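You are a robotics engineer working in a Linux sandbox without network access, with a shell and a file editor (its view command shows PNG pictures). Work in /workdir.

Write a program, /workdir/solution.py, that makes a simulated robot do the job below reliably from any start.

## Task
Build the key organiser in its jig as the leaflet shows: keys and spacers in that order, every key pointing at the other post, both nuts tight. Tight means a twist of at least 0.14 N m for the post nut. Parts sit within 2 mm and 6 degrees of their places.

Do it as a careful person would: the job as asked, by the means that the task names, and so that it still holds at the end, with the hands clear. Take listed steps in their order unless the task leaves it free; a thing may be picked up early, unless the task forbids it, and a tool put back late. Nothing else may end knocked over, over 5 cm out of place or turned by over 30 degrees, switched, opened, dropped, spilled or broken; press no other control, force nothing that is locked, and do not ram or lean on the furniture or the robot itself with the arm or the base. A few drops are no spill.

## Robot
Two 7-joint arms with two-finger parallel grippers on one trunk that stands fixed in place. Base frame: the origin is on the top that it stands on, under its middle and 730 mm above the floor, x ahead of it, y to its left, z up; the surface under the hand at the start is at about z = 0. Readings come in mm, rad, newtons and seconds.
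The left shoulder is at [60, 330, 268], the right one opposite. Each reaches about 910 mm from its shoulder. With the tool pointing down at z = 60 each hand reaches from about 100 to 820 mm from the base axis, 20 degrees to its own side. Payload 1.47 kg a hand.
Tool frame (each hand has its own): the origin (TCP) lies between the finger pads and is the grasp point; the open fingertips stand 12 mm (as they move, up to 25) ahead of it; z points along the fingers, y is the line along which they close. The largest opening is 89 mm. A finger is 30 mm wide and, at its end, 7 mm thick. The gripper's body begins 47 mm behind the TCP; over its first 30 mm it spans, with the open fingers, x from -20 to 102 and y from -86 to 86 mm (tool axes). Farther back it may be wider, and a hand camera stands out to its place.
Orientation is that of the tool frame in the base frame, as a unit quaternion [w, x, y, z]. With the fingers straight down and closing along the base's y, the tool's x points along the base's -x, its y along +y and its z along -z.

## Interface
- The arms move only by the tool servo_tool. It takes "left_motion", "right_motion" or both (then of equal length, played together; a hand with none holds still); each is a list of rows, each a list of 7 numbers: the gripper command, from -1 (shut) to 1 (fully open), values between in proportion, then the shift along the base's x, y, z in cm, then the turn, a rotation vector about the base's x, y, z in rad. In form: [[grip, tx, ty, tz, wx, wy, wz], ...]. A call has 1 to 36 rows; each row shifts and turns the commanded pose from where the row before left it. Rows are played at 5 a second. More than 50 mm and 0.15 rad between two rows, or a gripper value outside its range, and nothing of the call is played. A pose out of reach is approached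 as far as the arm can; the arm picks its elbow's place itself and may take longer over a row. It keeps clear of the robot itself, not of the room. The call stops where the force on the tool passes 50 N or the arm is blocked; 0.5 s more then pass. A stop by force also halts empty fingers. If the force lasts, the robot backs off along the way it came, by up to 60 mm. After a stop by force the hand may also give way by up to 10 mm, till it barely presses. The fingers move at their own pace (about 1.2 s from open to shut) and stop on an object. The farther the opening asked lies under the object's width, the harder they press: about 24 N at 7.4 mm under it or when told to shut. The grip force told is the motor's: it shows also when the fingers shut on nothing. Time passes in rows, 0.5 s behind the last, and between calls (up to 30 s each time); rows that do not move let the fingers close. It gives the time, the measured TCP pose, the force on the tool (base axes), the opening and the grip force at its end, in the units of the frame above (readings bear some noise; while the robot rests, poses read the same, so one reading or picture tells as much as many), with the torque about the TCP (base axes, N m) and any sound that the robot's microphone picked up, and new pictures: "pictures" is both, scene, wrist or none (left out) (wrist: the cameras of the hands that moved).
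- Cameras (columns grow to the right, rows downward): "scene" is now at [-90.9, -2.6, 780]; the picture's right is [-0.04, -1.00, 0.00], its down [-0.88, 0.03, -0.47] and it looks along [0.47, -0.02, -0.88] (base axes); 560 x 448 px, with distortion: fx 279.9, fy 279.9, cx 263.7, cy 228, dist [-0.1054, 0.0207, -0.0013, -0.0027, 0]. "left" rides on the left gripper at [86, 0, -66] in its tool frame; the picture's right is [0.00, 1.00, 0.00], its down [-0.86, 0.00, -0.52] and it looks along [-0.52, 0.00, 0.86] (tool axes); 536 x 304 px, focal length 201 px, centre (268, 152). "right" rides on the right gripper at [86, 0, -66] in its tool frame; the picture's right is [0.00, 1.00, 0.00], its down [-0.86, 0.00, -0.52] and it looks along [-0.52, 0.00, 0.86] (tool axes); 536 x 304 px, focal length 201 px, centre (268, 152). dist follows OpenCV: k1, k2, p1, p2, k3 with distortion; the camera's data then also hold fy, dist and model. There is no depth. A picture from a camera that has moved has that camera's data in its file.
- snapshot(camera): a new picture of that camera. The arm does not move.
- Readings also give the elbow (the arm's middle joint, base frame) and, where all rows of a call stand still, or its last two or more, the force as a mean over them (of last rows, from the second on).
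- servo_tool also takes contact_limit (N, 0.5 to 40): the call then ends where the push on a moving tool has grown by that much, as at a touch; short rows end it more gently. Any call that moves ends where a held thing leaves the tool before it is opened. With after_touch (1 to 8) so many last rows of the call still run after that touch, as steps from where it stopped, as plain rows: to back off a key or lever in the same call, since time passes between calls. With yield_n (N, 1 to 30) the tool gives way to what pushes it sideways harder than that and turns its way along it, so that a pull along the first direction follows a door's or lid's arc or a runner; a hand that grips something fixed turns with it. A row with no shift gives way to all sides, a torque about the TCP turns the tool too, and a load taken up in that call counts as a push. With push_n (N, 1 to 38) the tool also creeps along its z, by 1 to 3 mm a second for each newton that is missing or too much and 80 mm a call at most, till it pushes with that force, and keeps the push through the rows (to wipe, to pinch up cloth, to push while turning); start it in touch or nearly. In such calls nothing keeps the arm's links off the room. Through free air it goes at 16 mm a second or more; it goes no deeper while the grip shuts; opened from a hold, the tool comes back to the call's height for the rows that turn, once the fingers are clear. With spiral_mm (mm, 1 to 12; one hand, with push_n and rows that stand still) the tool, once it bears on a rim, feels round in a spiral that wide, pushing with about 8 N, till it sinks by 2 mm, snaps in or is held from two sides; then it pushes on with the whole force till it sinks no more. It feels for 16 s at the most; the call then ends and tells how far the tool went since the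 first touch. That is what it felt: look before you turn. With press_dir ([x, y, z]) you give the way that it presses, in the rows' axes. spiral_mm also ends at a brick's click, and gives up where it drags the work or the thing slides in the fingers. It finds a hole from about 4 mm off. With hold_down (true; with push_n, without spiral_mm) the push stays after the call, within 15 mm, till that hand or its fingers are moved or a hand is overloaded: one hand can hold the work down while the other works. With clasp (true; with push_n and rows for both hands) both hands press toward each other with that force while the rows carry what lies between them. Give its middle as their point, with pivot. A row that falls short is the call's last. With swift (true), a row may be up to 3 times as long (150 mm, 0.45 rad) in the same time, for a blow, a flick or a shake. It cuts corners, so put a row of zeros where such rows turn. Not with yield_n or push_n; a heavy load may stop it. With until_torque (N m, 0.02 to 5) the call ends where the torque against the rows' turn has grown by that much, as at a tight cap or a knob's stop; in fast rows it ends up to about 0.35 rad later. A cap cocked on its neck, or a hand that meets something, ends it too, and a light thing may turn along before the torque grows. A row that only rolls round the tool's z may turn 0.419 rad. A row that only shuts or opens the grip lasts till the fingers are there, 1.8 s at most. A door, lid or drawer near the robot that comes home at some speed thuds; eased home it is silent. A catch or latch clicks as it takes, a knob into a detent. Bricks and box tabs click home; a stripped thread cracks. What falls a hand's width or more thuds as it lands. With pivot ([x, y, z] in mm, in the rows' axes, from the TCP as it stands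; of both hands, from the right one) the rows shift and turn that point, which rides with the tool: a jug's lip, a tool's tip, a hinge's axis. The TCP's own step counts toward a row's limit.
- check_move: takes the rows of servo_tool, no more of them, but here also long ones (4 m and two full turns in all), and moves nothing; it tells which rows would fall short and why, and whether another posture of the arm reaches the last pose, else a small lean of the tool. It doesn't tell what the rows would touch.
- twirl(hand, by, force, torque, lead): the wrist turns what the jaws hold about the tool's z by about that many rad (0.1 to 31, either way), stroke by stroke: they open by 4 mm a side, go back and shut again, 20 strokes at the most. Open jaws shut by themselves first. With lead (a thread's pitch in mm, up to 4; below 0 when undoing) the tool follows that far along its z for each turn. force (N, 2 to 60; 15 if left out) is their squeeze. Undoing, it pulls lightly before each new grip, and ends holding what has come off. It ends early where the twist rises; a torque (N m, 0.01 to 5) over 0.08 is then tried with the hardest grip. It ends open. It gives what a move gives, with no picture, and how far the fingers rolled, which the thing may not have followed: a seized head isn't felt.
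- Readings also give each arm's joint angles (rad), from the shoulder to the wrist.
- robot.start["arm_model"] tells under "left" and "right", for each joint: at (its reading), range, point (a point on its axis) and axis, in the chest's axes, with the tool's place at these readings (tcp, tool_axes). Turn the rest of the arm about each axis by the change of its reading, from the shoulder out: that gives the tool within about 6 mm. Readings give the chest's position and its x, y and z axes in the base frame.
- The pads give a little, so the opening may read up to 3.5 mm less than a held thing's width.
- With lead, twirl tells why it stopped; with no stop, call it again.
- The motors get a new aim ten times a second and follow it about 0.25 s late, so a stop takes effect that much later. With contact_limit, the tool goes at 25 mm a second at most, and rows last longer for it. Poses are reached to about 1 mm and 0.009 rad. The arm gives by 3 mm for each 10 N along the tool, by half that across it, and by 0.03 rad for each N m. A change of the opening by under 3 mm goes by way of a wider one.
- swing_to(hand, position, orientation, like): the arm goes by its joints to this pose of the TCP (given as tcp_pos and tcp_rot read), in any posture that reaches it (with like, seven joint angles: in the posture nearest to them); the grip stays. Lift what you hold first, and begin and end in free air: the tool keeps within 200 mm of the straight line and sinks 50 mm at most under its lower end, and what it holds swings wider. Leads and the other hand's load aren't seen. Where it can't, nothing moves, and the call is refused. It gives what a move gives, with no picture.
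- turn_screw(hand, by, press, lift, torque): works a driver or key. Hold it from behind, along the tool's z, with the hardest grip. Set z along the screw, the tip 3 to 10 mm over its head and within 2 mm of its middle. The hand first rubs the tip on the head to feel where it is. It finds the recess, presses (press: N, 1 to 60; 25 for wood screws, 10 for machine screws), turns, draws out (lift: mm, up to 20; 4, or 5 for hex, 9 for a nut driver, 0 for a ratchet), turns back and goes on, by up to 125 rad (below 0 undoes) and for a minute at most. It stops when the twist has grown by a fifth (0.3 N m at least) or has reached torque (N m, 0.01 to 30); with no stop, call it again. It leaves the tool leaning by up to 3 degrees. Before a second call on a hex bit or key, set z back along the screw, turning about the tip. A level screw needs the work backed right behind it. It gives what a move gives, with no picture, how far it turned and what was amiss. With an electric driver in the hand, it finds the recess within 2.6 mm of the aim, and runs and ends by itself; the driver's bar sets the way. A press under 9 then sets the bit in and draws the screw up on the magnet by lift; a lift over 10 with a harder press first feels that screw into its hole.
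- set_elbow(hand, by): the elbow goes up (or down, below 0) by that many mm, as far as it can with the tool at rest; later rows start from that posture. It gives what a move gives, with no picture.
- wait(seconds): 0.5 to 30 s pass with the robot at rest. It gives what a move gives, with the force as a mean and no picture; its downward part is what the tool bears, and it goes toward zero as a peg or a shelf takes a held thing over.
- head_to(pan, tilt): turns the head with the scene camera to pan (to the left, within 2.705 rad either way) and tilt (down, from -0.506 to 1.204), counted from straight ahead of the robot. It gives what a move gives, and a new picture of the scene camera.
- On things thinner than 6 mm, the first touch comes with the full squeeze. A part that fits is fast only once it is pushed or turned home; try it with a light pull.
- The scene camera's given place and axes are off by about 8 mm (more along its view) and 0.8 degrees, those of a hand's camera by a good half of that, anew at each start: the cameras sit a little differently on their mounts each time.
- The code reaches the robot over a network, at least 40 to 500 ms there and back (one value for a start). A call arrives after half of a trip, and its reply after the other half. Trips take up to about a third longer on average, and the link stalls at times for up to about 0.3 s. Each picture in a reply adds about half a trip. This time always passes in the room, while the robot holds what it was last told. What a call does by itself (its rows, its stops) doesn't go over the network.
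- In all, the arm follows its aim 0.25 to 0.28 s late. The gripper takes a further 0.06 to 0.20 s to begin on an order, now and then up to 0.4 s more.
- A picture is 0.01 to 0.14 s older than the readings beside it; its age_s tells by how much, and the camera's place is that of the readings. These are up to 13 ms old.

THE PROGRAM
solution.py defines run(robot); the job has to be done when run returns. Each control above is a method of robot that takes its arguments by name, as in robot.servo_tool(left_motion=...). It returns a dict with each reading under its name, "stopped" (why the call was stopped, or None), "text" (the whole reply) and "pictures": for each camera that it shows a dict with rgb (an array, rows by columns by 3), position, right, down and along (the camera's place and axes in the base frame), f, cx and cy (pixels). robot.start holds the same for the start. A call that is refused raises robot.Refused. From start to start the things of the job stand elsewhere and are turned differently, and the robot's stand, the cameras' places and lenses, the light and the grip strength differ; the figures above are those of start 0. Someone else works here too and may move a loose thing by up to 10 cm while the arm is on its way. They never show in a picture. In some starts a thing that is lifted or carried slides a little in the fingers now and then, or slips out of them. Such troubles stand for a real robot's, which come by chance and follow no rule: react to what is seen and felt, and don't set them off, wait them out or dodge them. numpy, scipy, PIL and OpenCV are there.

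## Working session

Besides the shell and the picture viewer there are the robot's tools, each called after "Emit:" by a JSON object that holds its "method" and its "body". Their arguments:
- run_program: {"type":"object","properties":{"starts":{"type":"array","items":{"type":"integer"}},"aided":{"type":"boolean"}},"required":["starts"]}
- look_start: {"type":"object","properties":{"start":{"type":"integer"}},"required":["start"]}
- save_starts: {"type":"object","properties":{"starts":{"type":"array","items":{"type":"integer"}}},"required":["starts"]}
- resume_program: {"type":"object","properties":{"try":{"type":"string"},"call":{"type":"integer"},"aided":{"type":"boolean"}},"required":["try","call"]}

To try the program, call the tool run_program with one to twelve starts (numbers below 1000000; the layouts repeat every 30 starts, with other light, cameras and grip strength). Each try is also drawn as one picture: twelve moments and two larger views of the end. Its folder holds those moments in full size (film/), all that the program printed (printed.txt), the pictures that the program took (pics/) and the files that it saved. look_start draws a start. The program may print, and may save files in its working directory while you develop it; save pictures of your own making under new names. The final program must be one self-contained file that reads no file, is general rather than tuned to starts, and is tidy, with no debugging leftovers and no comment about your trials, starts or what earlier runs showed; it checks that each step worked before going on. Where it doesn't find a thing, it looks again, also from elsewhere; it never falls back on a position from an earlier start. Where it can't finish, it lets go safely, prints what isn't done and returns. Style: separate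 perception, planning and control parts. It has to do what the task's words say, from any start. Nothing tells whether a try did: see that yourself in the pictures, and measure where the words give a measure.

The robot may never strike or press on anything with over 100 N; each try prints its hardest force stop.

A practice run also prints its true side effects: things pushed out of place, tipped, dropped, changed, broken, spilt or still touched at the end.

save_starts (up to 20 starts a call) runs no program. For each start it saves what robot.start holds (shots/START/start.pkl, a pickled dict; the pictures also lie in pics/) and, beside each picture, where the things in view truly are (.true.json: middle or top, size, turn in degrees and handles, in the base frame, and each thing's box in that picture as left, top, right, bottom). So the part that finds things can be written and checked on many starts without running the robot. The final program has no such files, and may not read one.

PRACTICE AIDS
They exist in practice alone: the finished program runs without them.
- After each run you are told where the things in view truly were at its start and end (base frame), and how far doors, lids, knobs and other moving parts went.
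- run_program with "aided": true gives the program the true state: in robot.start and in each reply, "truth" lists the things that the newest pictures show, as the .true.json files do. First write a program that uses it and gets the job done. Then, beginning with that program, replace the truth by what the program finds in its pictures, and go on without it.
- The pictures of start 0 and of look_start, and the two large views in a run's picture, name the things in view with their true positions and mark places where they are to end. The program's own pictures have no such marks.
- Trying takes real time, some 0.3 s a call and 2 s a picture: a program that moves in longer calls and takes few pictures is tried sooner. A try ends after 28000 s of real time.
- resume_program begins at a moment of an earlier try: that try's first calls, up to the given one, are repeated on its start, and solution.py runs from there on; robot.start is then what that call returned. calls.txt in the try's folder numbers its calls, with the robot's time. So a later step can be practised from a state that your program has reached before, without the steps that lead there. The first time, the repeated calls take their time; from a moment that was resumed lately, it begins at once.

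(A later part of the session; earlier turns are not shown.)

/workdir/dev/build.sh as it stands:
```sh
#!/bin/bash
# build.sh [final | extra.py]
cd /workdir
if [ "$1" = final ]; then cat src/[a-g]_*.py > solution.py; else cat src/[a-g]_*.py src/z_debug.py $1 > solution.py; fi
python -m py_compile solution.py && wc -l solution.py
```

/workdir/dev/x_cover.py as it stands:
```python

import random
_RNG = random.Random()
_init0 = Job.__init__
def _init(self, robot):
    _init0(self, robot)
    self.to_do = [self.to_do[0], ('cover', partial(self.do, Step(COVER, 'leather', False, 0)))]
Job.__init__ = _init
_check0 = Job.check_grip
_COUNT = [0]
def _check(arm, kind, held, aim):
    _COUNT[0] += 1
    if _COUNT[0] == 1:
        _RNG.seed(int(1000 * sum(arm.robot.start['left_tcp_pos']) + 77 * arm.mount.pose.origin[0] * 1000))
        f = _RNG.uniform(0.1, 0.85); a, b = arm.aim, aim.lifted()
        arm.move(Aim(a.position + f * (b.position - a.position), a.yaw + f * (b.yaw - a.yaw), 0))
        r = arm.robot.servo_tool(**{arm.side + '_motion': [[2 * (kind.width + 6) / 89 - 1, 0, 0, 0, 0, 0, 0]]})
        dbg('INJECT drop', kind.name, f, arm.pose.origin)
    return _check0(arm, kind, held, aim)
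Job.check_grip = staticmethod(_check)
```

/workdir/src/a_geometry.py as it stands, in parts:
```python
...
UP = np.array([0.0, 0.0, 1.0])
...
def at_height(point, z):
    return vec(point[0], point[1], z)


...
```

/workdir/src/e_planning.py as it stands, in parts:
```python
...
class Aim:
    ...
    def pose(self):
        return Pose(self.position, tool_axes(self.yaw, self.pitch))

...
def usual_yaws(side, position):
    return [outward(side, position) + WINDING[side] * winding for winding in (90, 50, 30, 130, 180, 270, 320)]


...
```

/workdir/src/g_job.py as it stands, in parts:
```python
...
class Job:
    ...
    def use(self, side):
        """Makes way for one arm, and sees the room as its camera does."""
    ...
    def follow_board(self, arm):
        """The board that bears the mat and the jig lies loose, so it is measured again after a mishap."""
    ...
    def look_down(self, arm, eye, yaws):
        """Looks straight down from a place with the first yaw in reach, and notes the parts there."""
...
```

Emit:
{"method": "run_program", "body": {"starts": [90,91,92,93,94,95,96,97,98,99,100,101], "aided": true}}

```text
start 90: the program ran to its end; ended at 187 s after 92 calls; force stops 0; side effects: none; picture: runs/028_start90/film.png
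truly, at the start (base frame, mm): house key middle [410.0, 328.0, 25.0], turned -90.0 degrees; key spacer middle [410.0, -144.0, 25.0], turned -90.0 degrees; house key middle [290.0, 228.0, 25.0], turned -90.0 degrees; key spacer middle [410.0, -199.0, 25.0], turned -90.0 degrees; house key middle [410.0, 228.0, 25.0], turned -90.0 degrees; key spacer middle [410.0, -254.0, 25.0], turned -90.0 degrees; house key middle [290.0, 328.0, 25.0], turned -90.0 degrees; key spacer middle [350.0, -171.0, 25.0], turned -90.0 degrees; house key middle [350.0, 278.0, 25.0], turned -90.0 degrees; key spacer middle [350.0, -226.0, 25.0], turned -90.0 degrees; organiser cover middle [255.0, 46.0, 25.0], turned -90.0 degrees; post nut middle [301.0, -87.0, 20.0], turned -14.0 degrees; post nut middle [172.0, -214.0, 5.0], turned -161.0 degrees; organiser back middle [345.0, 29.0, 52.0], turned -90.0 degrees; key organiser leaflet middle [630.0, 54.0, 133.0], turned -91.0 degrees; key organiser work board middle [350.0, 46.0, 19.0], turned -90.0 degrees
truly, at the end (base frame, mm): house key middle [410.0, 328.0, 25.0], turned -90.0 degrees; key spacer middle [410.0, -144.0, 25.0], turned -90.0 degrees; house key middle [290.0, 228.0, 25.0], turned -90.0 degrees; key spacer middle [410.0, -199.0, 25.0], turned -90.0 degrees; house key middle [410.0, 228.0, 25.0], turned -90.0 degrees; key spacer middle [410.0, -254.0, 25.0], turned -90.0 degrees; house key middle [290.0, 328.0, 25.0], turned -90.0 degrees; key spacer middle [350.0, -171.0, 25.0], turned -90.0 degrees; house key middle [350.0, 278.0, 25.0], turned -90.0 degrees; key spacer middle [350.0, -226.0, 25.0], turned -90.0 degrees; organiser cover middle [303.0, 45.0, 17.0], turned -90.0 degrees; post nut middle [301.0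, -87.0, 20.0], turned -14.0 degrees; post nut middle [172.0, -214.0, 5.0], turned -161.0 degrees
[133] cover on both posts (layer 1): it slipped out of the left hand

start 91: the program ran to its end; ended at 197 s after 94 calls; force stops 0; side effects: none; picture: runs/028_start91/film.png
truly, at the start (base frame, mm): house key middle [360.0, 278.0, 25.0], turned -90.0 degrees; key spacer middle [360.0, -194.0, 25.0], turned -90.0 degrees; house key middle [240.0, 178.0, 25.0], turned -90.0 degrees; key spacer middle [360.0, -249.0, 25.0], turned -90.0 degrees; house key middle [360.0, 178.0, 25.0], turned -90.0 degrees; key spacer middle [360.0, -304.0, 25.0], turned -90.0 degrees; house key middle [240.0, 278.0, 25.0], turned -90.0 degrees; key spacer middle [300.0, -221.0, 25.0], turned -90.0 degrees; house key middle [300.0, 228.0, 25.0], turned -90.0 degrees; key spacer middle [300.0, -276.0, 25.0], turned -90.0 degrees; organiser cover middle [205.0, -4.0, 25.0], turned -90.0 degrees; post nut middle [134.0, -178.0, 5.0], turned -109.0 degrees; post nut middle [262.0, -238.0, 20.0], turned 75.0 degrees; key organiser leaflet middle [567.0, 87.0, 133.0], turned -89.0 degrees; organiser back middle [295.0, -21.0, 52.0], turned -90.0 degrees; key organiser work board middle [300.0, -4.0, 19.0], turned -90.0 degrees
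truly, at the end (base frame, mm): house key middle [360.0, 278.0, 25.0], turned -90.0 degrees; key spacer middle [360.0, -194.0, 25.0], turned -90.0 degrees; house key middle [240.0, 178.0, 25.0], turned -90.0 degrees; key spacer middle [360.0, -249.0, 25.0], turned -90.0 degrees; house key middle [360.0, 178.0, 25.0], turned -90.0 degrees; key spacer middle [360.0, -304.0, 25.0], turned -90.0 degrees; house key middle [240.0, 278.0, 25.0], turned -90.0 degrees; key spacer middle [300.0, -221.0, 25.0], turned -90.0 degrees; house key middle [300.0, 228.0, 25.0], turned -90.0 degrees; key spacer middle [300.0, -276.0, 25.0], turned -90.0 degrees; organiser cover middle [231.0, -4.0, 17.0], turned -90.0 degrees; post nut middle [134.0, -178.0, 5.0], turned -109.0 degrees; post nut middle [262.0, -238.0, 20.0], turned 75.0 degrees; label feeder middle [196.0, 811.0, 38.0], turned -90.0 degrees
[139] cover on both posts (layer 1): it slipped out of the left hand

start 92: the program ran to its end; ended at 171 s after 91 calls; force stops 0; side effects: none; picture: runs/028_start92/film.png
truly, at the start (base frame, mm): house key middle [410.0, 328.0, 25.0], turned -90.0 degrees; key spacer middle [410.0, -144.0, 25.0], turned -90.0 degrees; house key middle [290.0, 228.0, 25.0], turned -90.0 degrees; key spacer middle [410.0, -199.0, 25.0], turned -90.0 degrees; house key middle [410.0, 228.0, 25.0], turned -90.0 degrees; key spacer middle [410.0, -254.0, 25.0], turned -90.0 degrees; house key middle [290.0, 328.0, 25.0], turned -90.0 degrees; key spacer middle [350.0, -171.0, 25.0], turned -90.0 degrees; house key middle [350.0, 278.0, 25.0], turned -90.0 degrees; key spacer middle [350.0, -226.0, 25.0], turned -90.0 degrees; organiser cover middle [255.0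, 46.0, 25.0], turned -90.0 degrees; post nut middle [160.0, -153.0, 5.0], turned -165.0 degrees; post nut middle [194.0, -224.0, 10.0], turned 90.0 degrees; key organiser leaflet middle [625.0, 8.0, 133.0], turned -89.0 degrees; organiser back middle [345.0, 29.0, 52.0], turned -90.0 degrees; key organiser work board middle [350.0, 46.0, 19.0], turned -90.0 degrees
truly, at the end (base frame, mm): house key middle [410.0, 328.0, 25.0], turned -90.0 degrees; key spacer middle [410.0, -144.0, 25.0], turned -90.0 degrees; house key middle [290.0, 228.0, 25.0], turned -90.0 degrees; key spacer middle [410.0, -199.0, 25.0], turned -90.0 degrees; house key middle [410.0, 228.0, 25.0], turned -90.0 degrees; key spacer middle [410.0, -254.0, 25.0], turned -90.0 degrees; house key middle [290.0, 328.0, 25.0], turned -90.0 degrees; key spacer middle [350.0, -171.0, 25.0], turned -90.0 degrees; house key middle [350.0, 278.0, 25.0], turned -90.0 degrees; key spacer middle [350.0, -226.0, 25.0], turned -90.0 degrees; organiser cover middle [299.0, 47.0, 17.0], turned -90.0 degrees; post nut middle [160.0, -153.0, 5.0], turned -165.0 degrees; post nut middle [194.0, -224.0, 10.0], turned 90.0 degrees
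[121] cover on both posts (layer 1): it slipped out of the left hand

start 93: the program ran to its end; ended at 223 s after 98 calls; force stops 0; side effects: none; picture: runs/028_start93/film.png
truly, at the start (base frame, mm): house key middle [360.0, 228.0, 25.0], turned -90.0 degrees; key spacer middle [360.0, -244.0, 25.0], turned -90.0 degrees; house key middle [240.0, 128.0, 25.0], turned -90.0 degrees; key spacer middle [360.0, -299.0, 25.0], turned -90.0 degrees; house key middle [360.0, 128.0, 25.0], turned -90.0 degrees; key spacer middle [360.0, -354.0, 25.0], turned -90.0 degrees; house key middle [240.0, 228.0, 25.0], turned -90.0 degrees; key spacer middle [300.0, -271.0, 25.0], turned -90.0 degrees; house key middle [300.0, 178.0, 25.0], turned -90.0 degrees; key spacer middle [300.0, -326.0, 25.0], turned -90.0 degrees; organiser cover middle [205.0, -54.0, 25.0], turned -90.0 degrees; post nut middle [167.0, -258.0, 20.0], turned 41.0 degrees; post nut middle [186.0, -296.0, 20.0], turned -82.0 degrees; key organiser leaflet middle [573.0, -28.0, 133.0], turned -93.0 degrees; organiser back middle [295.0, -71.0, 52.0], turned -90.0 degrees; key organiser work board middle [300.0, -54.0, 19.0], turned -90.0 degrees
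truly, at the end (base frame, mm): house key middle [360.0, 228.0, 25.0], turned -90.0 degrees; key spacer middle [360.0, -244.0, 25.0], turned -90.0 degrees; house key middle [240.0, 128.0, 25.0], turned -90.0 degrees; key spacer middle [360.0, -299.0, 25.0], turned -90.0 degrees; house key middle [360.0, 128.0, 25.0], turned -90.0 degrees; key spacer middle [360.0, -354.0, 25.0], turned -90.0 degrees; house key middle [240.0, 228.0, 25.0], turned -90.0 degrees; key spacer middle [300.0, -271.0, 25.0], turned -90.0 degrees; house key middle [300.0, 178.0, 25.0], turned -90.0 degrees; key spacer middle [300.0, -326.0, 25.0], turned -90.0 degrees; organiser cover middle [247.0, -51.0, 17.0], turned -94.0 degrees; post nut middle [167.0, -258.0, 20.0], turned 41.0 degrees; post nut middle [186.0, -296.0, 20.0], turned -82.0 degrees; label feeder middle [196.0, 761.0, 38.0], turned -90.0 degrees; organiser back middle [295.0, -71.0, 52.0], turned -90.0 degrees
[157] cover on both posts (layer 1): it slipped out of the left hand

start 94: the program ran to its end; ended at 208 s after 90 calls; force stops 0; side effects: none; picture: runs/028_start94/film.png
truly, at the start (base frame, mm): house key middle [410.0, 328.0, 25.0], turned -90.0 degrees; key spacer middle [410.0, -144.0, 25.0], turned -90.0 degrees; house key middle [290.0, 228.0, 25.0], turned -90.0 degrees; key spacer middle [410.0, -199.0, 25.0], turned -90.0 degrees; house key middle [410.0, 228.0, 25.0], turned -90.0 degrees; key spacer middle [410.0, -254.0, 25.0], turned -90.0 degrees; house key middle [290.0, 328.0, 25.0], turned -90.0 degrees; key spacer middle [350.0, -171.0, 25.0], turned -90.0 degrees; house key middle [350.0, 278.0, 25.0], turned -90.0 degrees; key spacer middle [350.0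, -226.0, 25.0], turned -90.0 degrees; organiser cover middle [255.0, 46.0, 25.0], turned -90.0 degrees; post nut middle [261.0, -98.0, 20.0], turned -76.0 degrees; post nut middle [182.0, -195.0, 5.0], turned 153.0 degrees; organiser back middle [345.0, 29.0, 52.0], turned -90.0 degrees; key organiser leaflet middle [630.0, 64.0, 133.0], turned -92.0 degrees; key organiser work board middle [350.0, 46.0, 19.0], turned -90.0 degrees
truly, at the end (base frame, mm): house key middle [410.0, 328.0, 25.0], turned -90.0 degrees; key spacer middle [410.0, -144.0, 25.0], turned -90.0 degrees; house key middle [290.0, 228.0, 25.0], turned -90.0 degrees; key spacer middle [410.0, -199.0, 25.0], turned -90.0 degrees; house key middle [410.0, 228.0, 25.0], turned -90.0 degrees; key spacer middle [410.0, -254.0, 25.0], turned -90.0 degrees; house key middle [290.0, 328.0, 25.0], turned -90.0 degrees; key spacer middle [350.0, -171.0, 25.0], turned -90.0 degrees; house key middle [350.0, 278.0, 25.0], turned -90.0 degrees; key spacer middle [350.0, -226.0, 25.0], turned -90.0 degrees; organiser cover middle [310.0, 47.0, 29.0], turned -90.0 degrees; post nut middle [261.0, -98.0, 20.0], turned -76.0 degrees; post nut middle [182.0, -195.0, 5.0], turned 153.0 degrees
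[147] cover on both posts (layer 1): it slipped out of the left hand

start 95: the program ran to its end; ended at 194 s after 94 calls; force stops 0; side effects: none; picture: runs/028_start95/film.png
truly, at the start (base frame, mm): house key middle [360.0, 278.0, 25.0], turned -90.0 degrees; key spacer middle [360.0, -194.0, 25.0], turned -90.0 degrees; house key middle [240.0, 178.0, 25.0], turned -90.0 degrees; key spacer middle [360.0, -249.0, 25.0], turned -90.0 degrees; house key middle [360.0, 178.0, 25.0], turned -90.0 degrees; key spacer middle [360.0, -304.0, 25.0], turned -90.0 degrees; house key middle [240.0, 278.0, 25.0], turned -90.0 degrees; key spacer middle [300.0, -221.0, 25.0], turned -90.0 degrees; house key middle [300.0, 228.0, 25.0], turned -90.0 degrees; key spacer middle [300.0, -276.0, 25.0], turned -90.0 degrees; organiser cover middle [205.0, -4.0, 25.0], turned -90.0 degrees; post nut middle [139.0, -193.0, 5.0], turned 29.0 degrees; post nut middle [191.0, -280.0, 20.0], turned -115.0 degrees; organiser back middle [295.0, -21.0, 52.0], turned -90.0 degrees; key organiser leaflet middle [578.0, 34.0, 133.0], turned -91.0 degrees; key organiser work board middle [300.0, -4.0, 19.0], turned -90.0 degrees
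truly, at the end (base frame, mm): house key middle [360.0, 278.0, 25.0], turned -90.0 degrees; key spacer middle [360.0, -194.0, 25.0], turned -90.0 degrees; house key middle [240.0, 178.0, 25.0], turned -90.0 degrees; key spacer middle [360.0, -249.0, 25.0], turned -90.0 degrees; house key middle [360.0, 178.0, 25.0], turned -90.0 degrees; key spacer middle [360.0, -304.0, 25.0], turned -90.0 degrees; house key middle [240.0, 278.0, 25.0], turned -90.0 degrees; key spacer middle [300.0, -221.0, 25.0], turned -90.0 degrees; house key middle [300.0, 228.0, 25.0], turned -90.0 degrees; key spacer middle [300.0, -276.0, 25.0], turned -90.0 degrees; organiser cover middle [254.0, -4.0, 17.0], turned -90.0 degrees; post nut middle [139.0, -193.0, 5.0], turned 29.0 degrees; post nut middle [191.0, -280.0, 20.0], turned -115.0 degrees; label feeder middle [196.0, 811.0, 38.0], turned -90.0 degrees
[138] cover on both posts (layer 1): it slipped out of the left hand

start 96: the program ran to its end; ended at 181 s after 95 calls; force stops 0; side effects: none; picture: runs/028_start96/film.png
truly, at the start (base frame, mm): house key middle [410.0, 178.0, 25.0], turned -90.0 degrees; key spacer middle [410.0, -294.0, 25.0], turned -90.0 degrees; house key middle [290.0, 78.0, 25.0], turned -90.0 degrees; key spacer middle [410.0, -349.0, 25.0], turned -90.0 degrees; house key middle [410.0, 78.0, 25.0], turned -90.0 degrees; key spacer middle [410.0, -404.0, 25.0], turned -90.0 degrees; house key middle [290.0, 178.0, 25.0], turned -90.0 degrees; key spacer middle [350.0, -321.0, 25.0], turned -90.0 degrees; house key middle [350.0, 128.0, 25.0], turned -90.0 degrees; key spacer middle [350.0, -376.0, 25.0], turned -90.0 degrees; organiser cover middle [255.0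, -104.0, 25.0], turned -90.0 degrees; post nut middle [190.0, -302.0, 5.0], turned -41.0 degrees; post nut middle [242.0, -356.0, 20.0], turned 58.0 degrees; organiser back middle [345.0, -121.0, 52.0], turned -90.0 degrees; key organiser work board middle [350.0, -104.0, 19.0], turned -90.0 degrees; key organiser leaflet middle [629.0, -83.0, 133.0], turned -90.0 degrees
truly, at the end (base frame, mm): house key middle [410.0, 178.0, 25.0], turned -90.0 degrees; key spacer middle [410.0, -294.0, 25.0], turned -90.0 degrees; house key middle [290.0, 78.0, 25.0], turned -90.0 degrees; key spacer middle [410.0, -349.0, 25.0], turned -90.0 degrees; house key middle [410.0, 78.0, 25.0], turned -90.0 degrees; key spacer middle [410.0, -404.0, 25.0], turned -90.0 degrees; house key middle [290.0, 178.0, 25.0], turned -90.0 degrees; key spacer middle [350.0, -321.0, 25.0], turned -90.0 degrees; house key middle [350.0, 128.0, 25.0], turned -90.0 degrees; key spacer middle [350.0, -376.0, 25.0], turned -90.0 degrees; organiser cover middle [279.0, -102.0, 17.0], turned -91.0 degrees; post nut middle [190.0, -302.0, 5.0], turned -41.0 degrees; post nut middle [242.0, -356.0, 20.0], turned 58.0 degrees; label feeder middle [246.0, 711.0, 38.0], turned -90.0 degrees; key fob box middle [30.0, 674.0, 11.0], turned 1.0 degrees; organiser back middle [345.0, -121.0, 52.0], turned -90.0 degrees
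[128] cover on both posts (layer 1): it slipped out of the left hand

start 97: the program ran to its end; ended at 189 s after 91 calls; force stops 0; side effects: none; picture: runs/028_start97/film.png
truly, at the start (base frame, mm): house key middle [410.0, 328.0, 25.0], turned -90.0 degrees; key spacer middle [410.0, -144.0, 25.0], turned -90.0 degrees; house key middle [290.0, 228.0, 25.0], turned -90.0 degrees; key spacer middle [410.0, -199.0, 25.0], turned -90.0 degrees; house key middle [410.0, 228.0, 25.0], turned -90.0 degrees; key spacer middle [410.0, -254.0, 25.0], turned -90.0 degrees; house key middle [290.0, 328.0, 25.0], turned -90.0 degrees; key spacer middle [350.0, -171.0, 25.0], turned -90.0 degrees; house key middle [350.0, 278.0, 25.0], turned -90.0 degrees; key spacer middle [350.0, -226.0, 25.0], turned -90.0 degrees; organiser cover middle [255.0, 46.0, 25.0], turned -90.0 degrees; post nut middle [187.0, -96.0, 5.0], turned -175.0 degrees; post nut middle [189.0, -200.0, 5.0], turned 178.0 degrees; organiser back middle [345.0, 29.0, 52.0], turned -90.0 degrees; key organiser work board middle [350.0, 46.0, 19.0], turned -90.0 degrees; key organiser leaflet middle [629.0, 33.0, 133.0], turned -89.0 degrees
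truly, at the end (base frame, mm): house key middle [410.0, 328.0, 25.0], turned -90.0 degrees; key spacer middle [410.0, -144.0, 25.0], turned -90.0 degrees; house key middle [290.0, 228.0, 25.0], turned -90.0 degrees; key spacer middle [410.0, -199.0, 25.0], turned -90.0 degrees; house key middle [410.0, 228.0, 25.0], turned -90.0 degrees; key spacer middle [410.0, -254.0, 25.0], turned -90.0 degrees; house key middle [290.0, 328.0, 25.0], turned -90.0 degrees; key spacer middle [350.0, -171.0, 25.0], turned -90.0 degrees; house key middle [350.0, 278.0, 25.0], turned -90.0 degrees; key spacer middle [350.0, -226.0, 25.0], turned -90.0 degrees; organiser cover middle [282.0, 46.0, 17.0], turned -91.0 degrees; post nut middle [187.0, -96.0, 5.0], turned -175.0 degrees; post nut middle [189.0, -200.0, 5.0], turned 178.0 degrees
[135] cover on both posts (layer 1): it slipped out of the left hand

start 98: the program ran to its end; ended at 232 s after 97 calls; force stops 0; side effects: none; picture: runs/028_start98/film.png
truly, at the start (base frame, mm): house key middle [410.0, 178.0, 25.0], turned -90.0 degrees; key spacer middle [410.0, -294.0, 25.0], turned -90.0 degrees; house key middle [290.0, 78.0, 25.0], turned -90.0 degrees; key spacer middle [410.0, -349.0, 25.0], turned -90.0 degrees; house key middle [410.0, 78.0, 25.0], turned -90.0 degrees; key spacer middle [410.0, -404.0, 25.0], turned -90.0 degrees; house key middle [290.0, 178.0, 25.0], turned -90.0 degrees; key spacer middle [350.0, -321.0, 25.0], turned -90.0 degrees; house key middle [350.0, 128.0, 25.0], turned -90.0 degrees; key spacer middle [350.0, -376.0, 25.0], turned -90.0 degrees; organiser cover middle [255.0, -104.0, 25.0], turned -90.0 degrees; post nut middle [299.0, -321.0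, 20.0], turned -56.0 degrees; key organiser leaflet middle [625.0, -104.0, 133.0], turned -90.0 degrees; organiser back middle [345.0, -121.0, 52.0], turned -90.0 degrees; key organiser work board middle [350.0, -104.0, 19.0], turned -90.0 degrees
truly, at the end (base frame, mm): house key middle [410.0, 178.0, 25.0], turned -90.0 degrees; key spacer middle [410.0, -294.0, 25.0], turned -90.0 degrees; house key middle [290.0, 78.0, 25.0], turned -90.0 degrees; key spacer middle [410.0, -349.0, 25.0], turned -90.0 degrees; house key middle [410.0, 78.0, 25.0], turned -90.0 degrees; key spacer middle [410.0, -404.0, 25.0], turned -90.0 degrees; house key middle [290.0, 178.0, 25.0], turned -90.0 degrees; key spacer middle [350.0, -321.0, 25.0], turned -90.0 degrees; house key middle [350.0, 128.0, 25.0], turned -90.0 degrees; key spacer middle [350.0, -376.0, 25.0], turned -90.0 degrees; organiser cover middle [301.0, -103.0, 17.0], turned -91.0 degrees; post nut middle [299.0, -321.0, 20.0], turned -56.0 degrees; post nut middle [297.0, -373.0, 20.0], turned 30.0 degrees; label feeder middle [246.0, 711.0, 38.0], turned -90.0 degrees; key fob box middle [30.0, 674.0, 11.0], turned 1.0 degrees; organiser back middle [345.0, -121.0, 52.0], turned -90.0 degrees
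[170] cover on both posts (layer 1): it slipped out of the left hand

start 99: the program ran to its end; ended at 235 s after 107 calls; force stops 0; side effects: none; picture: runs/028_start99/film.png
truly, at the start (base frame, mm): house key middle [360.0, 328.0, 25.0], turned -90.0 degrees; key spacer middle [360.0, -144.0, 25.0], turned -90.0 degrees; house key middle [240.0, 228.0, 25.0], turned -90.0 degrees; key spacer middle [360.0, -199.0, 25.0], turned -90.0 degrees; house key middle [360.0, 228.0, 25.0], turned -90.0 degrees; key spacer middle [360.0, -254.0, 25.0], turned -90.0 degrees; house key middle [240.0, 328.0, 25.0], turned -90.0 degrees; key spacer middle [300.0, -171.0, 25.0], turned -90.0 degrees; house key middle [300.0, 278.0, 25.0], turned -90.0 degrees; key spacer middle [300.0, -226.0, 25.0], turned -90.0 degrees; organiser cover middle [205.0, 46.0, 25.0], turned -90.0 degrees; post nut middle [213.0, -44.0, 20.0], turned 178.0 degrees; post nut middle [263.0, -218.0, 20.0], turned -109.0 degrees; key organiser leaflet middle [589.0, 69.0, 133.0], turned -90.0 degrees; organiser back middle [295.0, 29.0, 52.0], turned -90.0 degrees; key organiser work board middle [300.0, 46.0, 19.0], turned -90.0 degrees
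truly, at the end (base frame, mm): house key middle [360.0, 328.0, 25.0], turned -90.0 degrees; key spacer middle [360.0, -144.0, 25.0], turned -90.0 degrees; house key middle [240.0, 228.0, 25.0], turned -90.0 degrees; key spacer middle [360.0, -199.0, 25.0], turned -90.0 degrees; house key middle [360.0, 228.0, 25.0], turned -90.0 degrees; key spacer middle [360.0, -254.0, 25.0], turned -90.0 degrees; house key middle [240.0, 328.0, 25.0], turned -90.0 degrees; key spacer middle [300.0, -171.0, 25.0], turned -90.0 degrees; house key middle [300.0, 278.0, 25.0], turned -90.0 degrees; key spacer middle [300.0, -226.0, 25.0], turned -90.0 degrees; organiser cover middle [243.0, 47.0, 17.0], turned -90.0 degrees; post nut middle [213.0, -44.0, 20.0], turned 178.0 degrees; post nut middle [263.0, -218.0, 20.0], turned -109.0 degrees
[171] cover on both posts (layer 1): it slipped out of the left hand

start 100: the program ran to its end; ended at 202 s after 93 calls; force stops 0; side effects: none; picture: runs/028_start100/film.png
truly, at the start (base frame, mm): house key middle [360.0, 278.0, 25.0], turned -90.0 degrees; key spacer middle [360.0, -194.0, 25.0], turned -90.0 degrees; house key middle [240.0, 178.0, 25.0], turned -90.0 degrees; key spacer middle [360.0, -249.0, 25.0], turned -90.0 degrees; house key middle [360.0, 178.0, 25.0], turned -90.0 degrees; key spacer middle [360.0, -304.0, 25.0], turned -90.0 degrees; house key middle [240.0, 278.0, 25.0], turned -90.0 degrees; key spacer middle [300.0, -221.0, 25.0], turned -90.0 degrees; house key middle [300.0, 228.0, 25.0], turned -90.0 degrees; key spacer middle [300.0, -276.0, 25.0], turned -90.0 degrees; organiser cover middle [205.0, -4.0, 25.0], turned -90.0 degrees; post nut middle [133.0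, -221.0, 5.0], turned 123.0 degrees; post nut middle [263.0, -275.0, 20.0], turned 168.0 degrees; key organiser leaflet middle [583.0, -86.0, 133.0], turned -91.0 degrees; organiser back middle [295.0, -21.0, 52.0], turned -90.0 degrees; key organiser work board middle [300.0, -4.0, 19.0], turned -90.0 degrees
truly, at the end (base frame, mm): house key middle [360.0, 278.0, 25.0], turned -90.0 degrees; key spacer middle [360.0, -194.0, 25.0], turned -90.0 degrees; house key middle [240.0, 178.0, 25.0], turned -90.0 degrees; key spacer middle [360.0, -249.0, 25.0], turned -90.0 degrees; house key middle [360.0, 178.0, 25.0], turned -90.0 degrees; key spacer middle [360.0, -304.0, 25.0], turned -90.0 degrees; house key middle [240.0, 278.0, 25.0], turned -90.0 degrees; key spacer middle [300.0, -221.0, 25.0], turned -90.0 degrees; house key middle [300.0, 228.0, 25.0], turned -90.0 degrees; key spacer middle [300.0, -276.0, 25.0], turned -90.0 degrees; organiser cover middle [232.0, -5.0, 17.0], turned -88.0 degrees; post nut middle [133.0, -221.0, 5.0], turned 123.0 degrees; post nut middle [263.0, -275.0, 20.0], turned 168.0 degrees; label feeder middle [196.0, 811.0, 38.0], turned -90.0 degrees
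[144] cover on both posts (layer 1): it slipped out of the left hand

start 101: the program ran to its end; ended at 229 s after 104 calls; force stops 0; side effects: none; picture: runs/028_start101/film.png
truly, at the start (base frame, mm): house key middle [410.0, 178.0, 25.0], turned -90.0 degrees; key spacer middle [410.0, -294.0, 25.0], turned -90.0 degrees; house key middle [290.0, 78.0, 25.0], turned -90.0 degrees; key spacer middle [410.0, -349.0, 25.0], turned -90.0 degrees; house key middle [410.0, 78.0, 25.0], turned -90.0 degrees; key spacer middle [410.0, -404.0, 25.0], turned -90.0 degrees; house key middle [290.0, 178.0, 25.0], turned -90.0 degrees; key spacer middle [350.0, -321.0, 25.0], turned -90.0 degrees; house key middle [350.0, 128.0, 25.0], turned -90.0 degrees; key spacer middle [350.0, -376.0, 25.0], turned -90.0 degrees; organiser cover middle [255.0, -104.0, 25.0], turned -90.0 degrees; post nut middle [301.0, -268.0, 20.0], turned 151.0 degrees; post nut middle [201.0, -339.0, 20.0], turned 166.0 degrees; organiser back middle [345.0, -121.0, 52.0], turned -90.0 degrees; key organiser work board middle [350.0, -104.0, 19.0], turned -90.0 degrees; key organiser leaflet middle [620.0, -117.0, 133.0], turned -88.0 degrees
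truly, at the end (base frame, mm): house key middle [410.0, 178.0, 25.0], turned -90.0 degrees; key spacer middle [410.0, -294.0, 25.0], turned -90.0 degrees; house key middle [290.0, 78.0, 25.0], turned -90.0 degrees; key spacer middle [410.0, -349.0, 25.0], turned -90.0 degrees; house key middle [410.0, 78.0, 25.0], turned -90.0 degrees; key spacer middle [410.0, -404.0, 25.0], turned -90.0 degrees; house key middle [290.0, 178.0, 25.0], turned -90.0 degrees; key spacer middle [350.0, -321.0, 25.0], turned -90.0 degrees; house key middle [350.0, 128.0, 25.0], turned -90.0 degrees; key spacer middle [350.0, -376.0, 25.0], turned -90.0 degrees; organiser cover middle [287.0, -103.0, 17.0], turned -90.0 degrees; post nut middle [301.0, -268.0, 20.0], turned 151.0 degrees; post nut middle [201.0, -339.0, 20.0], turned 166.0 degrees; label feeder middle [246.0, 711.0, 38.0], turned -90.0 degrees; organiser back middle [345.0, -121.0, 52.0], turned -90.0 degrees; key fob box middle [30.0, 674.0, 11.0], turned 1.0 degrees
[165] cover on both posts (layer 1): it slipped out of the left hand
```

```bash
cd /workdir; cat >> dev/x_cover.py <<'EOF'
def _recover(self, step, side):
    arm = self.use(side)
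    self.look_down(arm, at_height(arm.pose.origin, 215), usual_yaws(side, arm.pose.origin))
    self.follow_board(arm)
    post = at_height(self.room.post(step.by_ring), 60)
    self.look_down(arm, post + 150 * UP, usual_yaws(side, post))
    return False
Job.recover = _recover
EOF
dev/build.sh dev/x_cover.py
```

```text
1989 solution.py
```

Emit:
{"method": "run_program", "body": {"starts": [90,91,92,93,94,96,99,101], "aided": true}}

```text
start 90: the program ran to its end; ended at 302 s after 164 calls; force stops 0; side effects: none; picture: runs/029_start90/film.png
truly, at the start (base frame, mm): house key middle [410.0, 328.0, 25.0], turned -90.0 degrees; key spacer middle [410.0, -144.0, 25.0], turned -90.0 degrees; house key middle [290.0, 228.0, 25.0], turned -90.0 degrees; key spacer middle [410.0, -199.0, 25.0], turned -90.0 degrees; house key middle [410.0, 228.0, 25.0], turned -90.0 degrees; key spacer middle [410.0, -254.0, 25.0], turned -90.0 degrees; house key middle [290.0, 328.0, 25.0], turned -90.0 degrees; key spacer middle [350.0, -171.0, 25.0], turned -90.0 degrees; house key middle [350.0, 278.0, 25.0], turned -90.0 degrees; key spacer middle [350.0, -226.0, 25.0], turned -90.0 degrees; organiser cover middle [255.0, 46.0, 25.0], turned -90.0 degrees; post nut middle [301.0, -87.0, 20.0], turned -14.0 degrees; post nut middle [172.0, -214.0, 5.0], turned -161.0 degrees; organiser back middle [345.0, 29.0, 52.0], turned -90.0 degrees; key organiser leaflet middle [630.0, 54.0, 133.0], turned -91.0 degrees; key organiser work board middle [350.0, 46.0, 19.0], turned -90.0 degrees
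truly, at the end (base frame, mm): house key middle [410.0, 328.0, 25.0], turned -90.0 degrees; key spacer middle [410.0, -144.0, 25.0], turned -90.0 degrees; house key middle [290.0, 228.0, 25.0], turned -90.0 degrees; key spacer middle [410.0, -199.0, 25.0], turned -90.0 degrees; house key middle [410.0, 228.0, 25.0], turned -90.0 degrees; key spacer middle [410.0, -254.0, 25.0], turned -90.0 degrees; house key middle [290.0, 328.0, 25.0], turned -90.0 degrees; key spacer middle [350.0, -171.0, 25.0], turned -90.0 degrees; house key middle [350.0, 278.0, 25.0], turned -90.0 degrees; key spacer middle [350.0, -226.0, 25.0], turned -90.0 degrees; organiser cover middle [344.0, 47.0, 41.0], turned -90.0 degrees; post nut middle [301.0, -87.0, 20.0], turned -14.0 degrees; post nut middle [172.0, -214.0, 5.0], turned -161.0 degrees
[147] cover on both posts (layer 1): it slipped out of the left hand

start 91: the program ran to its end; ended at 269 s after 143 calls; force stops 0; side effects: none; picture: runs/029_start91/film.png
truly, at the start (base frame, mm): house key middle [360.0, 278.0, 25.0], turned -90.0 degrees; key spacer middle [360.0, -194.0, 25.0], turned -90.0 degrees; house key middle [240.0, 178.0, 25.0], turned -90.0 degrees; key spacer middle [360.0, -249.0, 25.0], turned -90.0 degrees; house key middle [360.0, 178.0, 25.0], turned -90.0 degrees; key spacer middle [360.0, -304.0, 25.0], turned -90.0 degrees; house key middle [240.0, 278.0, 25.0], turned -90.0 degrees; key spacer middle [300.0, -221.0, 25.0], turned -90.0 degrees; house key middle [300.0, 228.0, 25.0], turned -90.0 degrees; key spacer middle [300.0, -276.0, 25.0], turned -90.0 degrees; organiser cover middle [205.0, -4.0, 25.0], turned -90.0 degrees; post nut middle [134.0, -178.0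, 5.0], turned -109.0 degrees; post nut middle [262.0, -238.0, 20.0], turned 75.0 degrees; key organiser leaflet middle [567.0, 87.0, 133.0], turned -89.0 degrees; organiser back middle [295.0, -21.0, 52.0], turned -90.0 degrees; key organiser work board middle [300.0, -4.0, 19.0], turned -90.0 degrees
truly, at the end (base frame, mm): house key middle [360.0, 278.0, 25.0], turned -90.0 degrees; key spacer middle [360.0, -194.0, 25.0], turned -90.0 degrees; house key middle [240.0, 178.0, 25.0], turned -90.0 degrees; key spacer middle [360.0, -249.0, 25.0], turned -90.0 degrees; house key middle [360.0, 178.0, 25.0], turned -90.0 degrees; key spacer middle [360.0, -304.0, 25.0], turned -90.0 degrees; house key middle [240.0, 278.0, 25.0], turned -90.0 degrees; key spacer middle [300.0, -221.0, 25.0], turned -90.0 degrees; house key middle [300.0, 228.0, 25.0], turned -90.0 degrees; key spacer middle [300.0, -276.0, 25.0], turned -90.0 degrees; organiser cover middle [296.0, -4.0, 41.0], turned -90.0 degrees; post nut middle [134.0, -178.0, 5.0], turned -109.0 degrees; post nut middle [262.0, -238.0, 20.0], turned 75.0 degrees; label feeder middle [196.0, 811.0, 38.0], turned -90.0 degrees
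[137] cover on both posts (layer 1): it slipped out of the left hand

start 92: the program ran to its end; ended at 291 s after 174 calls; force stops 0; side effects: none; picture: runs/029_start92/film.png
truly, at the start (base frame, mm): house key middle [410.0, 328.0, 25.0], turned -90.0 degrees; key spacer middle [410.0, -144.0, 25.0], turned -90.0 degrees; house key middle [290.0, 228.0, 25.0], turned -90.0 degrees; key spacer middle [410.0, -199.0, 25.0], turned -90.0 degrees; house key middle [410.0, 228.0, 25.0], turned -90.0 degrees; key spacer middle [410.0, -254.0, 25.0], turned -90.0 degrees; house key middle [290.0, 328.0, 25.0], turned -90.0 degrees; key spacer middle [350.0, -171.0, 25.0], turned -90.0 degrees; house key middle [350.0, 278.0, 25.0], turned -90.0 degrees; key spacer middle [350.0, -226.0, 25.0], turned -90.0 degrees; organiser cover middle [255.0, 46.0, 25.0], turned -90.0 degrees; post nut middle [160.0, -153.0, 5.0], turned -165.0 degrees; post nut middle [194.0, -224.0, 10.0], turned 90.0 degrees; key organiser leaflet middle [625.0, 8.0, 133.0], turned -89.0 degrees; organiser back middle [345.0, 29.0, 52.0], turned -90.0 degrees; key organiser work board middle [350.0, 46.0, 19.0], turned -90.0 degrees
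truly, at the end (base frame, mm): house key middle [410.0, 328.0, 25.0], turned -90.0 degrees; key spacer middle [410.0, -144.0, 25.0], turned -90.0 degrees; house key middle [290.0, 228.0, 25.0], turned -90.0 degrees; key spacer middle [410.0, -199.0, 25.0], turned -90.0 degrees; house key middle [410.0, 228.0, 25.0], turned -90.0 degrees; key spacer middle [410.0, -254.0, 25.0], turned -90.0 degrees; house key middle [290.0, 328.0, 25.0], turned -90.0 degrees; key spacer middle [350.0, -171.0, 25.0], turned -90.0 degrees; house key middle [350.0, 278.0, 25.0], turned -90.0 degrees; key spacer middle [350.0, -226.0, 25.0], turned -90.0 degrees; organiser cover middle [344.0, 46.0, 41.0], turned -90.0 degrees; post nut middle [160.0, -153.0, 5.0], turned -165.0 degrees; post nut middle [194.0, -224.0, 10.0], turned 90.0 degrees
[120] cover on both posts (layer 1): it slipped out of the left hand

start 93: the program ran to its end; ended at 1123 s after 477 calls; force stops 0; side effects: none; picture: runs/029_start93/film.png
truly, at the start (base frame, mm): house key middle [360.0, 228.0, 25.0], turned -90.0 degrees; key spacer middle [360.0, -244.0, 25.0], turned -90.0 degrees; house key middle [240.0, 128.0, 25.0], turned -90.0 degrees; key spacer middle [360.0, -299.0, 25.0], turned -90.0 degrees; house key middle [360.0, 128.0, 25.0], turned -90.0 degrees; key spacer middle [360.0, -354.0, 25.0], turned -90.0 degrees; house key middle [240.0, 228.0, 25.0], turned -90.0 degrees; key spacer middle [300.0, -271.0, 25.0], turned -90.0 degrees; house key middle [300.0, 178.0, 25.0], turned -90.0 degrees; key spacer middle [300.0, -326.0, 25.0], turned -90.0 degrees; organiser cover middle [205.0, -54.0, 25.0], turned -90.0 degrees; post nut middle [167.0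, -258.0, 20.0], turned 41.0 degrees; post nut middle [186.0, -296.0, 20.0], turned -82.0 degrees; key organiser leaflet middle [573.0, -28.0, 133.0], turned -93.0 degrees; organiser back middle [295.0, -71.0, 52.0], turned -90.0 degrees; key organiser work board middle [300.0, -54.0, 19.0], turned -90.0 degrees
truly, at the end (base frame, mm): house key middle [360.0, 228.0, 25.0], turned -90.0 degrees; key spacer middle [360.0, -244.0, 25.0], turned -90.0 degrees; house key middle [240.0, 128.0, 25.0], turned -90.0 degrees; key spacer middle [360.0, -299.0, 25.0], turned -90.0 degrees; house key middle [360.0, 128.0, 25.0], turned -90.0 degrees; key spacer middle [360.0, -354.0, 25.0], turned -90.0 degrees; house key middle [240.0, 228.0, 25.0], turned -90.0 degrees; key spacer middle [300.0, -271.0, 25.0], turned -90.0 degrees; house key middle [300.0, 178.0, 25.0], turned -90.0 degrees; key spacer middle [300.0, -326.0, 25.0], turned -90.0 degrees; organiser cover middle [295.0, -53.0, 41.0], turned -90.0 degrees; post nut middle [167.0, -258.0, 20.0], turned 41.0 degrees; post nut middle [186.0, -296.0, 20.0], turned -82.0 degrees; label feeder middle [196.0, 761.0, 38.0], turned -90.0 degrees; organiser back middle [295.0, -71.0, 52.0], turned -90.0 degrees
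[151] cover on both posts (layer 1): it slipped out of the left hand
[333] cover on both posts (layer 1): no such part was found
[628] cover on both posts (layer 1): the left hand fell short of its aim

start 94: the program ran to its end; ended at 681 s after 321 calls; force stops 0; side effects: none; picture: runs/029_start94/film.png
truly, at the start (base frame, mm): house key middle [410.0, 328.0, 25.0], turned -90.0 degrees; key spacer middle [410.0, -144.0, 25.0], turned -90.0 degrees; house key middle [290.0, 228.0, 25.0], turned -90.0 degrees; key spacer middle [410.0, -199.0, 25.0], turned -90.0 degrees; house key middle [410.0, 228.0, 25.0], turned -90.0 degrees; key spacer middle [410.0, -254.0, 25.0], turned -90.0 degrees; house key middle [290.0, 328.0, 25.0], turned -90.0 degrees; key spacer middle [350.0, -171.0, 25.0], turned -90.0 degrees; house key middle [350.0, 278.0, 25.0], turned -90.0 degrees; key spacer middle [350.0, -226.0, 25.0], turned -90.0 degrees; organiser cover middle [255.0, 46.0, 25.0], turned -90.0 degrees; post nut middle [261.0, -98.0, 20.0], turned -76.0 degrees; post nut middle [182.0, -195.0, 5.0], turned 153.0 degrees; organiser back middle [345.0, 29.0, 52.0], turned -90.0 degrees; key organiser leaflet middle [630.0, 64.0, 133.0], turned -92.0 degrees; key organiser work board middle [350.0, 46.0, 19.0], turned -90.0 degrees
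truly, at the end (base frame, mm): house key middle [419.0, 328.0, 25.0], turned -90.0 degrees; key spacer middle [418.0, -144.0, 25.0], turned -90.0 degrees; house key middle [299.0, 228.0, 25.0], turned -90.0 degrees; key spacer middle [418.0, -199.0, 25.0], turned -90.0 degrees; house key middle [419.0, 228.0, 25.0], turned -90.0 degrees; key spacer middle [418.0, -254.0, 25.0], turned -90.0 degrees; house key middle [299.0, 328.0, 25.0], turned -90.0 degrees; key spacer middle [358.0, -171.0, 25.0], turned -90.0 degrees; house key middle [359.0, 278.0, 25.0], turned -90.0 degrees; key spacer middle [358.0, -226.0, 25.0], turned -90.0 degrees; organiser cover middle [353.0, 46.0, 41.0], turned -90.0 degrees; post nut middle [269.0, -98.0, 20.0], turned -77.0 degrees; post nut middle [182.0, -195.0, 5.0], turned 153.0 degrees
[153] cover on both posts (layer 1): it slipped out of the left hand
[225] cover on both posts (layer 1): the fingers did not get it
[257] the board has moved
[319] cover on both posts (layer 1): the fingers did not get it
[482] cover on both posts (layer 1): the fingers did not get it

start 96: the program ran to its end; ended at 244 s after 134 calls; force stops 0; side effects: none; picture: runs/029_start96/film.png
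truly, at the start (base frame, mm): house key middle [410.0, 178.0, 25.0], turned -90.0 degrees; key spacer middle [410.0, -294.0, 25.0], turned -90.0 degrees; house key middle [290.0, 78.0, 25.0], turned -90.0 degrees; key spacer middle [410.0, -349.0, 25.0], turned -90.0 degrees; house key middle [410.0, 78.0, 25.0], turned -90.0 degrees; key spacer middle [410.0, -404.0, 25.0], turned -90.0 degrees; house key middle [290.0, 178.0, 25.0], turned -90.0 degrees; key spacer middle [350.0, -321.0, 25.0], turned -90.0 degrees; house key middle [350.0, 128.0, 25.0], turned -90.0 degrees; key spacer middle [350.0, -376.0, 25.0], turned -90.0 degrees; organiser cover middle [255.0, -104.0, 25.0], turned -90.0 degrees; post nut middle [190.0, -302.0, 5.0], turned -41.0 degrees; post nut middle [242.0, -356.0, 20.0], turned 58.0 degrees; organiser back middle [345.0, -121.0, 52.0], turned -90.0 degrees; key organiser work board middle [350.0, -104.0, 19.0], turned -90.0 degrees; key organiser leaflet middle [629.0, -83.0, 133.0], turned -90.0 degrees
truly, at the end (base frame, mm): house key middle [410.0, 178.0, 25.0], turned -90.0 degrees; key spacer middle [410.0, -294.0, 25.0], turned -90.0 degrees; house key middle [290.0, 78.0, 25.0], turned -90.0 degrees; key spacer middle [410.0, -349.0, 25.0], turned -90.0 degrees; house key middle [410.0, 78.0, 25.0], turned -90.0 degrees; key spacer middle [410.0, -404.0, 25.0], turned -90.0 degrees; house key middle [290.0, 178.0, 25.0], turned -90.0 degrees; key spacer middle [350.0, -321.0, 25.0], turned -90.0 degrees; house key middle [350.0, 128.0, 25.0], turned -90.0 degrees; key spacer middle [350.0, -376.0, 25.0], turned -90.0 degrees; organiser cover middle [345.0, -104.0, 41.0], turned -90.0 degrees; post nut middle [190.0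, -302.0, 5.0], turned -41.0 degrees; post nut middle [242.0, -356.0, 20.0], turned 58.0 degrees; label feeder middle [246.0, 711.0, 38.0], turned -90.0 degrees; key fob box middle [30.0, 674.0, 11.0], turned 1.0 degrees; organiser back middle [345.0, -121.0, 52.0], turned -90.0 degrees
[126] cover on both posts (layer 1): it slipped out of the left hand

start 99: the program ran to its end; ended at 308 s after 154 calls; force stops 0; side effects: none; picture: runs/029_start99/film.png
truly, at the start (base frame, mm): house key middle [360.0, 328.0, 25.0], turned -90.0 degrees; key spacer middle [360.0, -144.0, 25.0], turned -90.0 degrees; house key middle [240.0, 228.0, 25.0], turned -90.0 degrees; key spacer middle [360.0, -199.0, 25.0], turned -90.0 degrees; house key middle [360.0, 228.0, 25.0], turned -90.0 degrees; key spacer middle [360.0, -254.0, 25.0], turned -90.0 degrees; house key middle [240.0, 328.0, 25.0], turned -90.0 degrees; key spacer middle [300.0, -171.0, 25.0], turned -90.0 degrees; house key middle [300.0, 278.0, 25.0], turned -90.0 degrees; key spacer middle [300.0, -226.0, 25.0], turned -90.0 degrees; organiser cover middle [205.0, 46.0, 25.0], turned -90.0 degrees; post nut middle [213.0, -44.0, 20.0], turned 178.0 degrees; post nut middle [263.0, -218.0, 20.0], turned -109.0 degrees; key organiser leaflet middle [589.0, 69.0, 133.0], turned -90.0 degrees; organiser back middle [295.0, 29.0, 52.0], turned -90.0 degrees; key organiser work board middle [300.0, 46.0, 19.0], turned -90.0 degrees
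truly, at the end (base frame, mm): house key middle [360.0, 328.0, 25.0], turned -90.0 degrees; key spacer middle [360.0, -144.0, 25.0], turned -90.0 degrees; house key middle [240.0, 228.0, 25.0], turned -90.0 degrees; key spacer middle [360.0, -199.0, 25.0], turned -90.0 degrees; house key middle [360.0, 228.0, 25.0], turned -90.0 degrees; key spacer middle [360.0, -254.0, 25.0], turned -90.0 degrees; house key middle [240.0, 328.0, 25.0], turned -90.0 degrees; key spacer middle [300.0, -171.0, 25.0], turned -90.0 degrees; house key middle [300.0, 278.0, 25.0], turned -90.0 degrees; key spacer middle [300.0, -226.0, 25.0], turned -90.0 degrees; organiser cover middle [295.0, 46.0, 41.0], turned -90.0 degrees; post nut middle [213.0, -44.0, 20.0], turned 178.0 degrees; post nut middle [263.0, -218.0, 20.0], turned -109.0 degrees
[157] cover on both posts (layer 1): it slipped out of the left hand

start 101: the program ran to its end; ended at 298 s after 149 calls; force stops 0; side effects: none; picture: runs/029_start101/film.png
truly, at the start (base frame, mm): house key middle [410.0, 178.0, 25.0], turned -90.0 degrees; key spacer middle [410.0, -294.0, 25.0], turned -90.0 degrees; house key middle [290.0, 78.0, 25.0], turned -90.0 degrees; key spacer middle [410.0, -349.0, 25.0], turned -90.0 degrees; house key middle [410.0, 78.0, 25.0], turned -90.0 degrees; key spacer middle [410.0, -404.0, 25.0], turned -90.0 degrees; house key middle [290.0, 178.0, 25.0], turned -90.0 degrees; key spacer middle [350.0, -321.0, 25.0], turned -90.0 degrees; house key middle [350.0, 128.0, 25.0], turned -90.0 degrees; key spacer middle [350.0, -376.0, 25.0], turned -90.0 degrees; organiser cover middle [255.0, -104.0, 25.0], turned -90.0 degrees; post nut middle [301.0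, -268.0, 20.0], turned 151.0 degrees; post nut middle [201.0, -339.0, 20.0], turned 166.0 degrees; organiser back middle [345.0, -121.0, 52.0], turned -90.0 degrees; key organiser work board middle [350.0, -104.0, 19.0], turned -90.0 degrees; key organiser leaflet middle [620.0, -117.0, 133.0], turned -88.0 degrees
truly, at the end (base frame, mm): house key middle [410.0, 178.0, 25.0], turned -90.0 degrees; key spacer middle [410.0, -294.0, 25.0], turned -90.0 degrees; house key middle [290.0, 78.0, 25.0], turned -90.0 degrees; key spacer middle [410.0, -349.0, 25.0], turned -90.0 degrees; house key middle [410.0, 78.0, 25.0], turned -90.0 degrees; key spacer middle [410.0, -404.0, 25.0], turned -90.0 degrees; house key middle [290.0, 178.0, 25.0], turned -90.0 degrees; key spacer middle [350.0, -321.0, 25.0], turned -90.0 degrees; house key middle [350.0, 128.0, 25.0], turned -90.0 degrees; key spacer middle [350.0, -376.0, 25.0], turned -90.0 degrees; organiser cover middle [345.0, -104.0, 41.0], turned -90.0 degrees; post nut middle [301.0, -268.0, 20.0], turned 151.0 degrees; post nut middle [201.0, -339.0, 20.0], turned 166.0 degrees; label feeder middle [246.0, 711.0, 38.0], turned -90.0 degrees; organiser back middle [345.0, -121.0, 52.0], turned -90.0 degrees; key fob box middle [30.0, 674.0, 11.0], turned 1.0 degrees
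[165] cover on both posts (layer 1): it slipped out of the left hand
```

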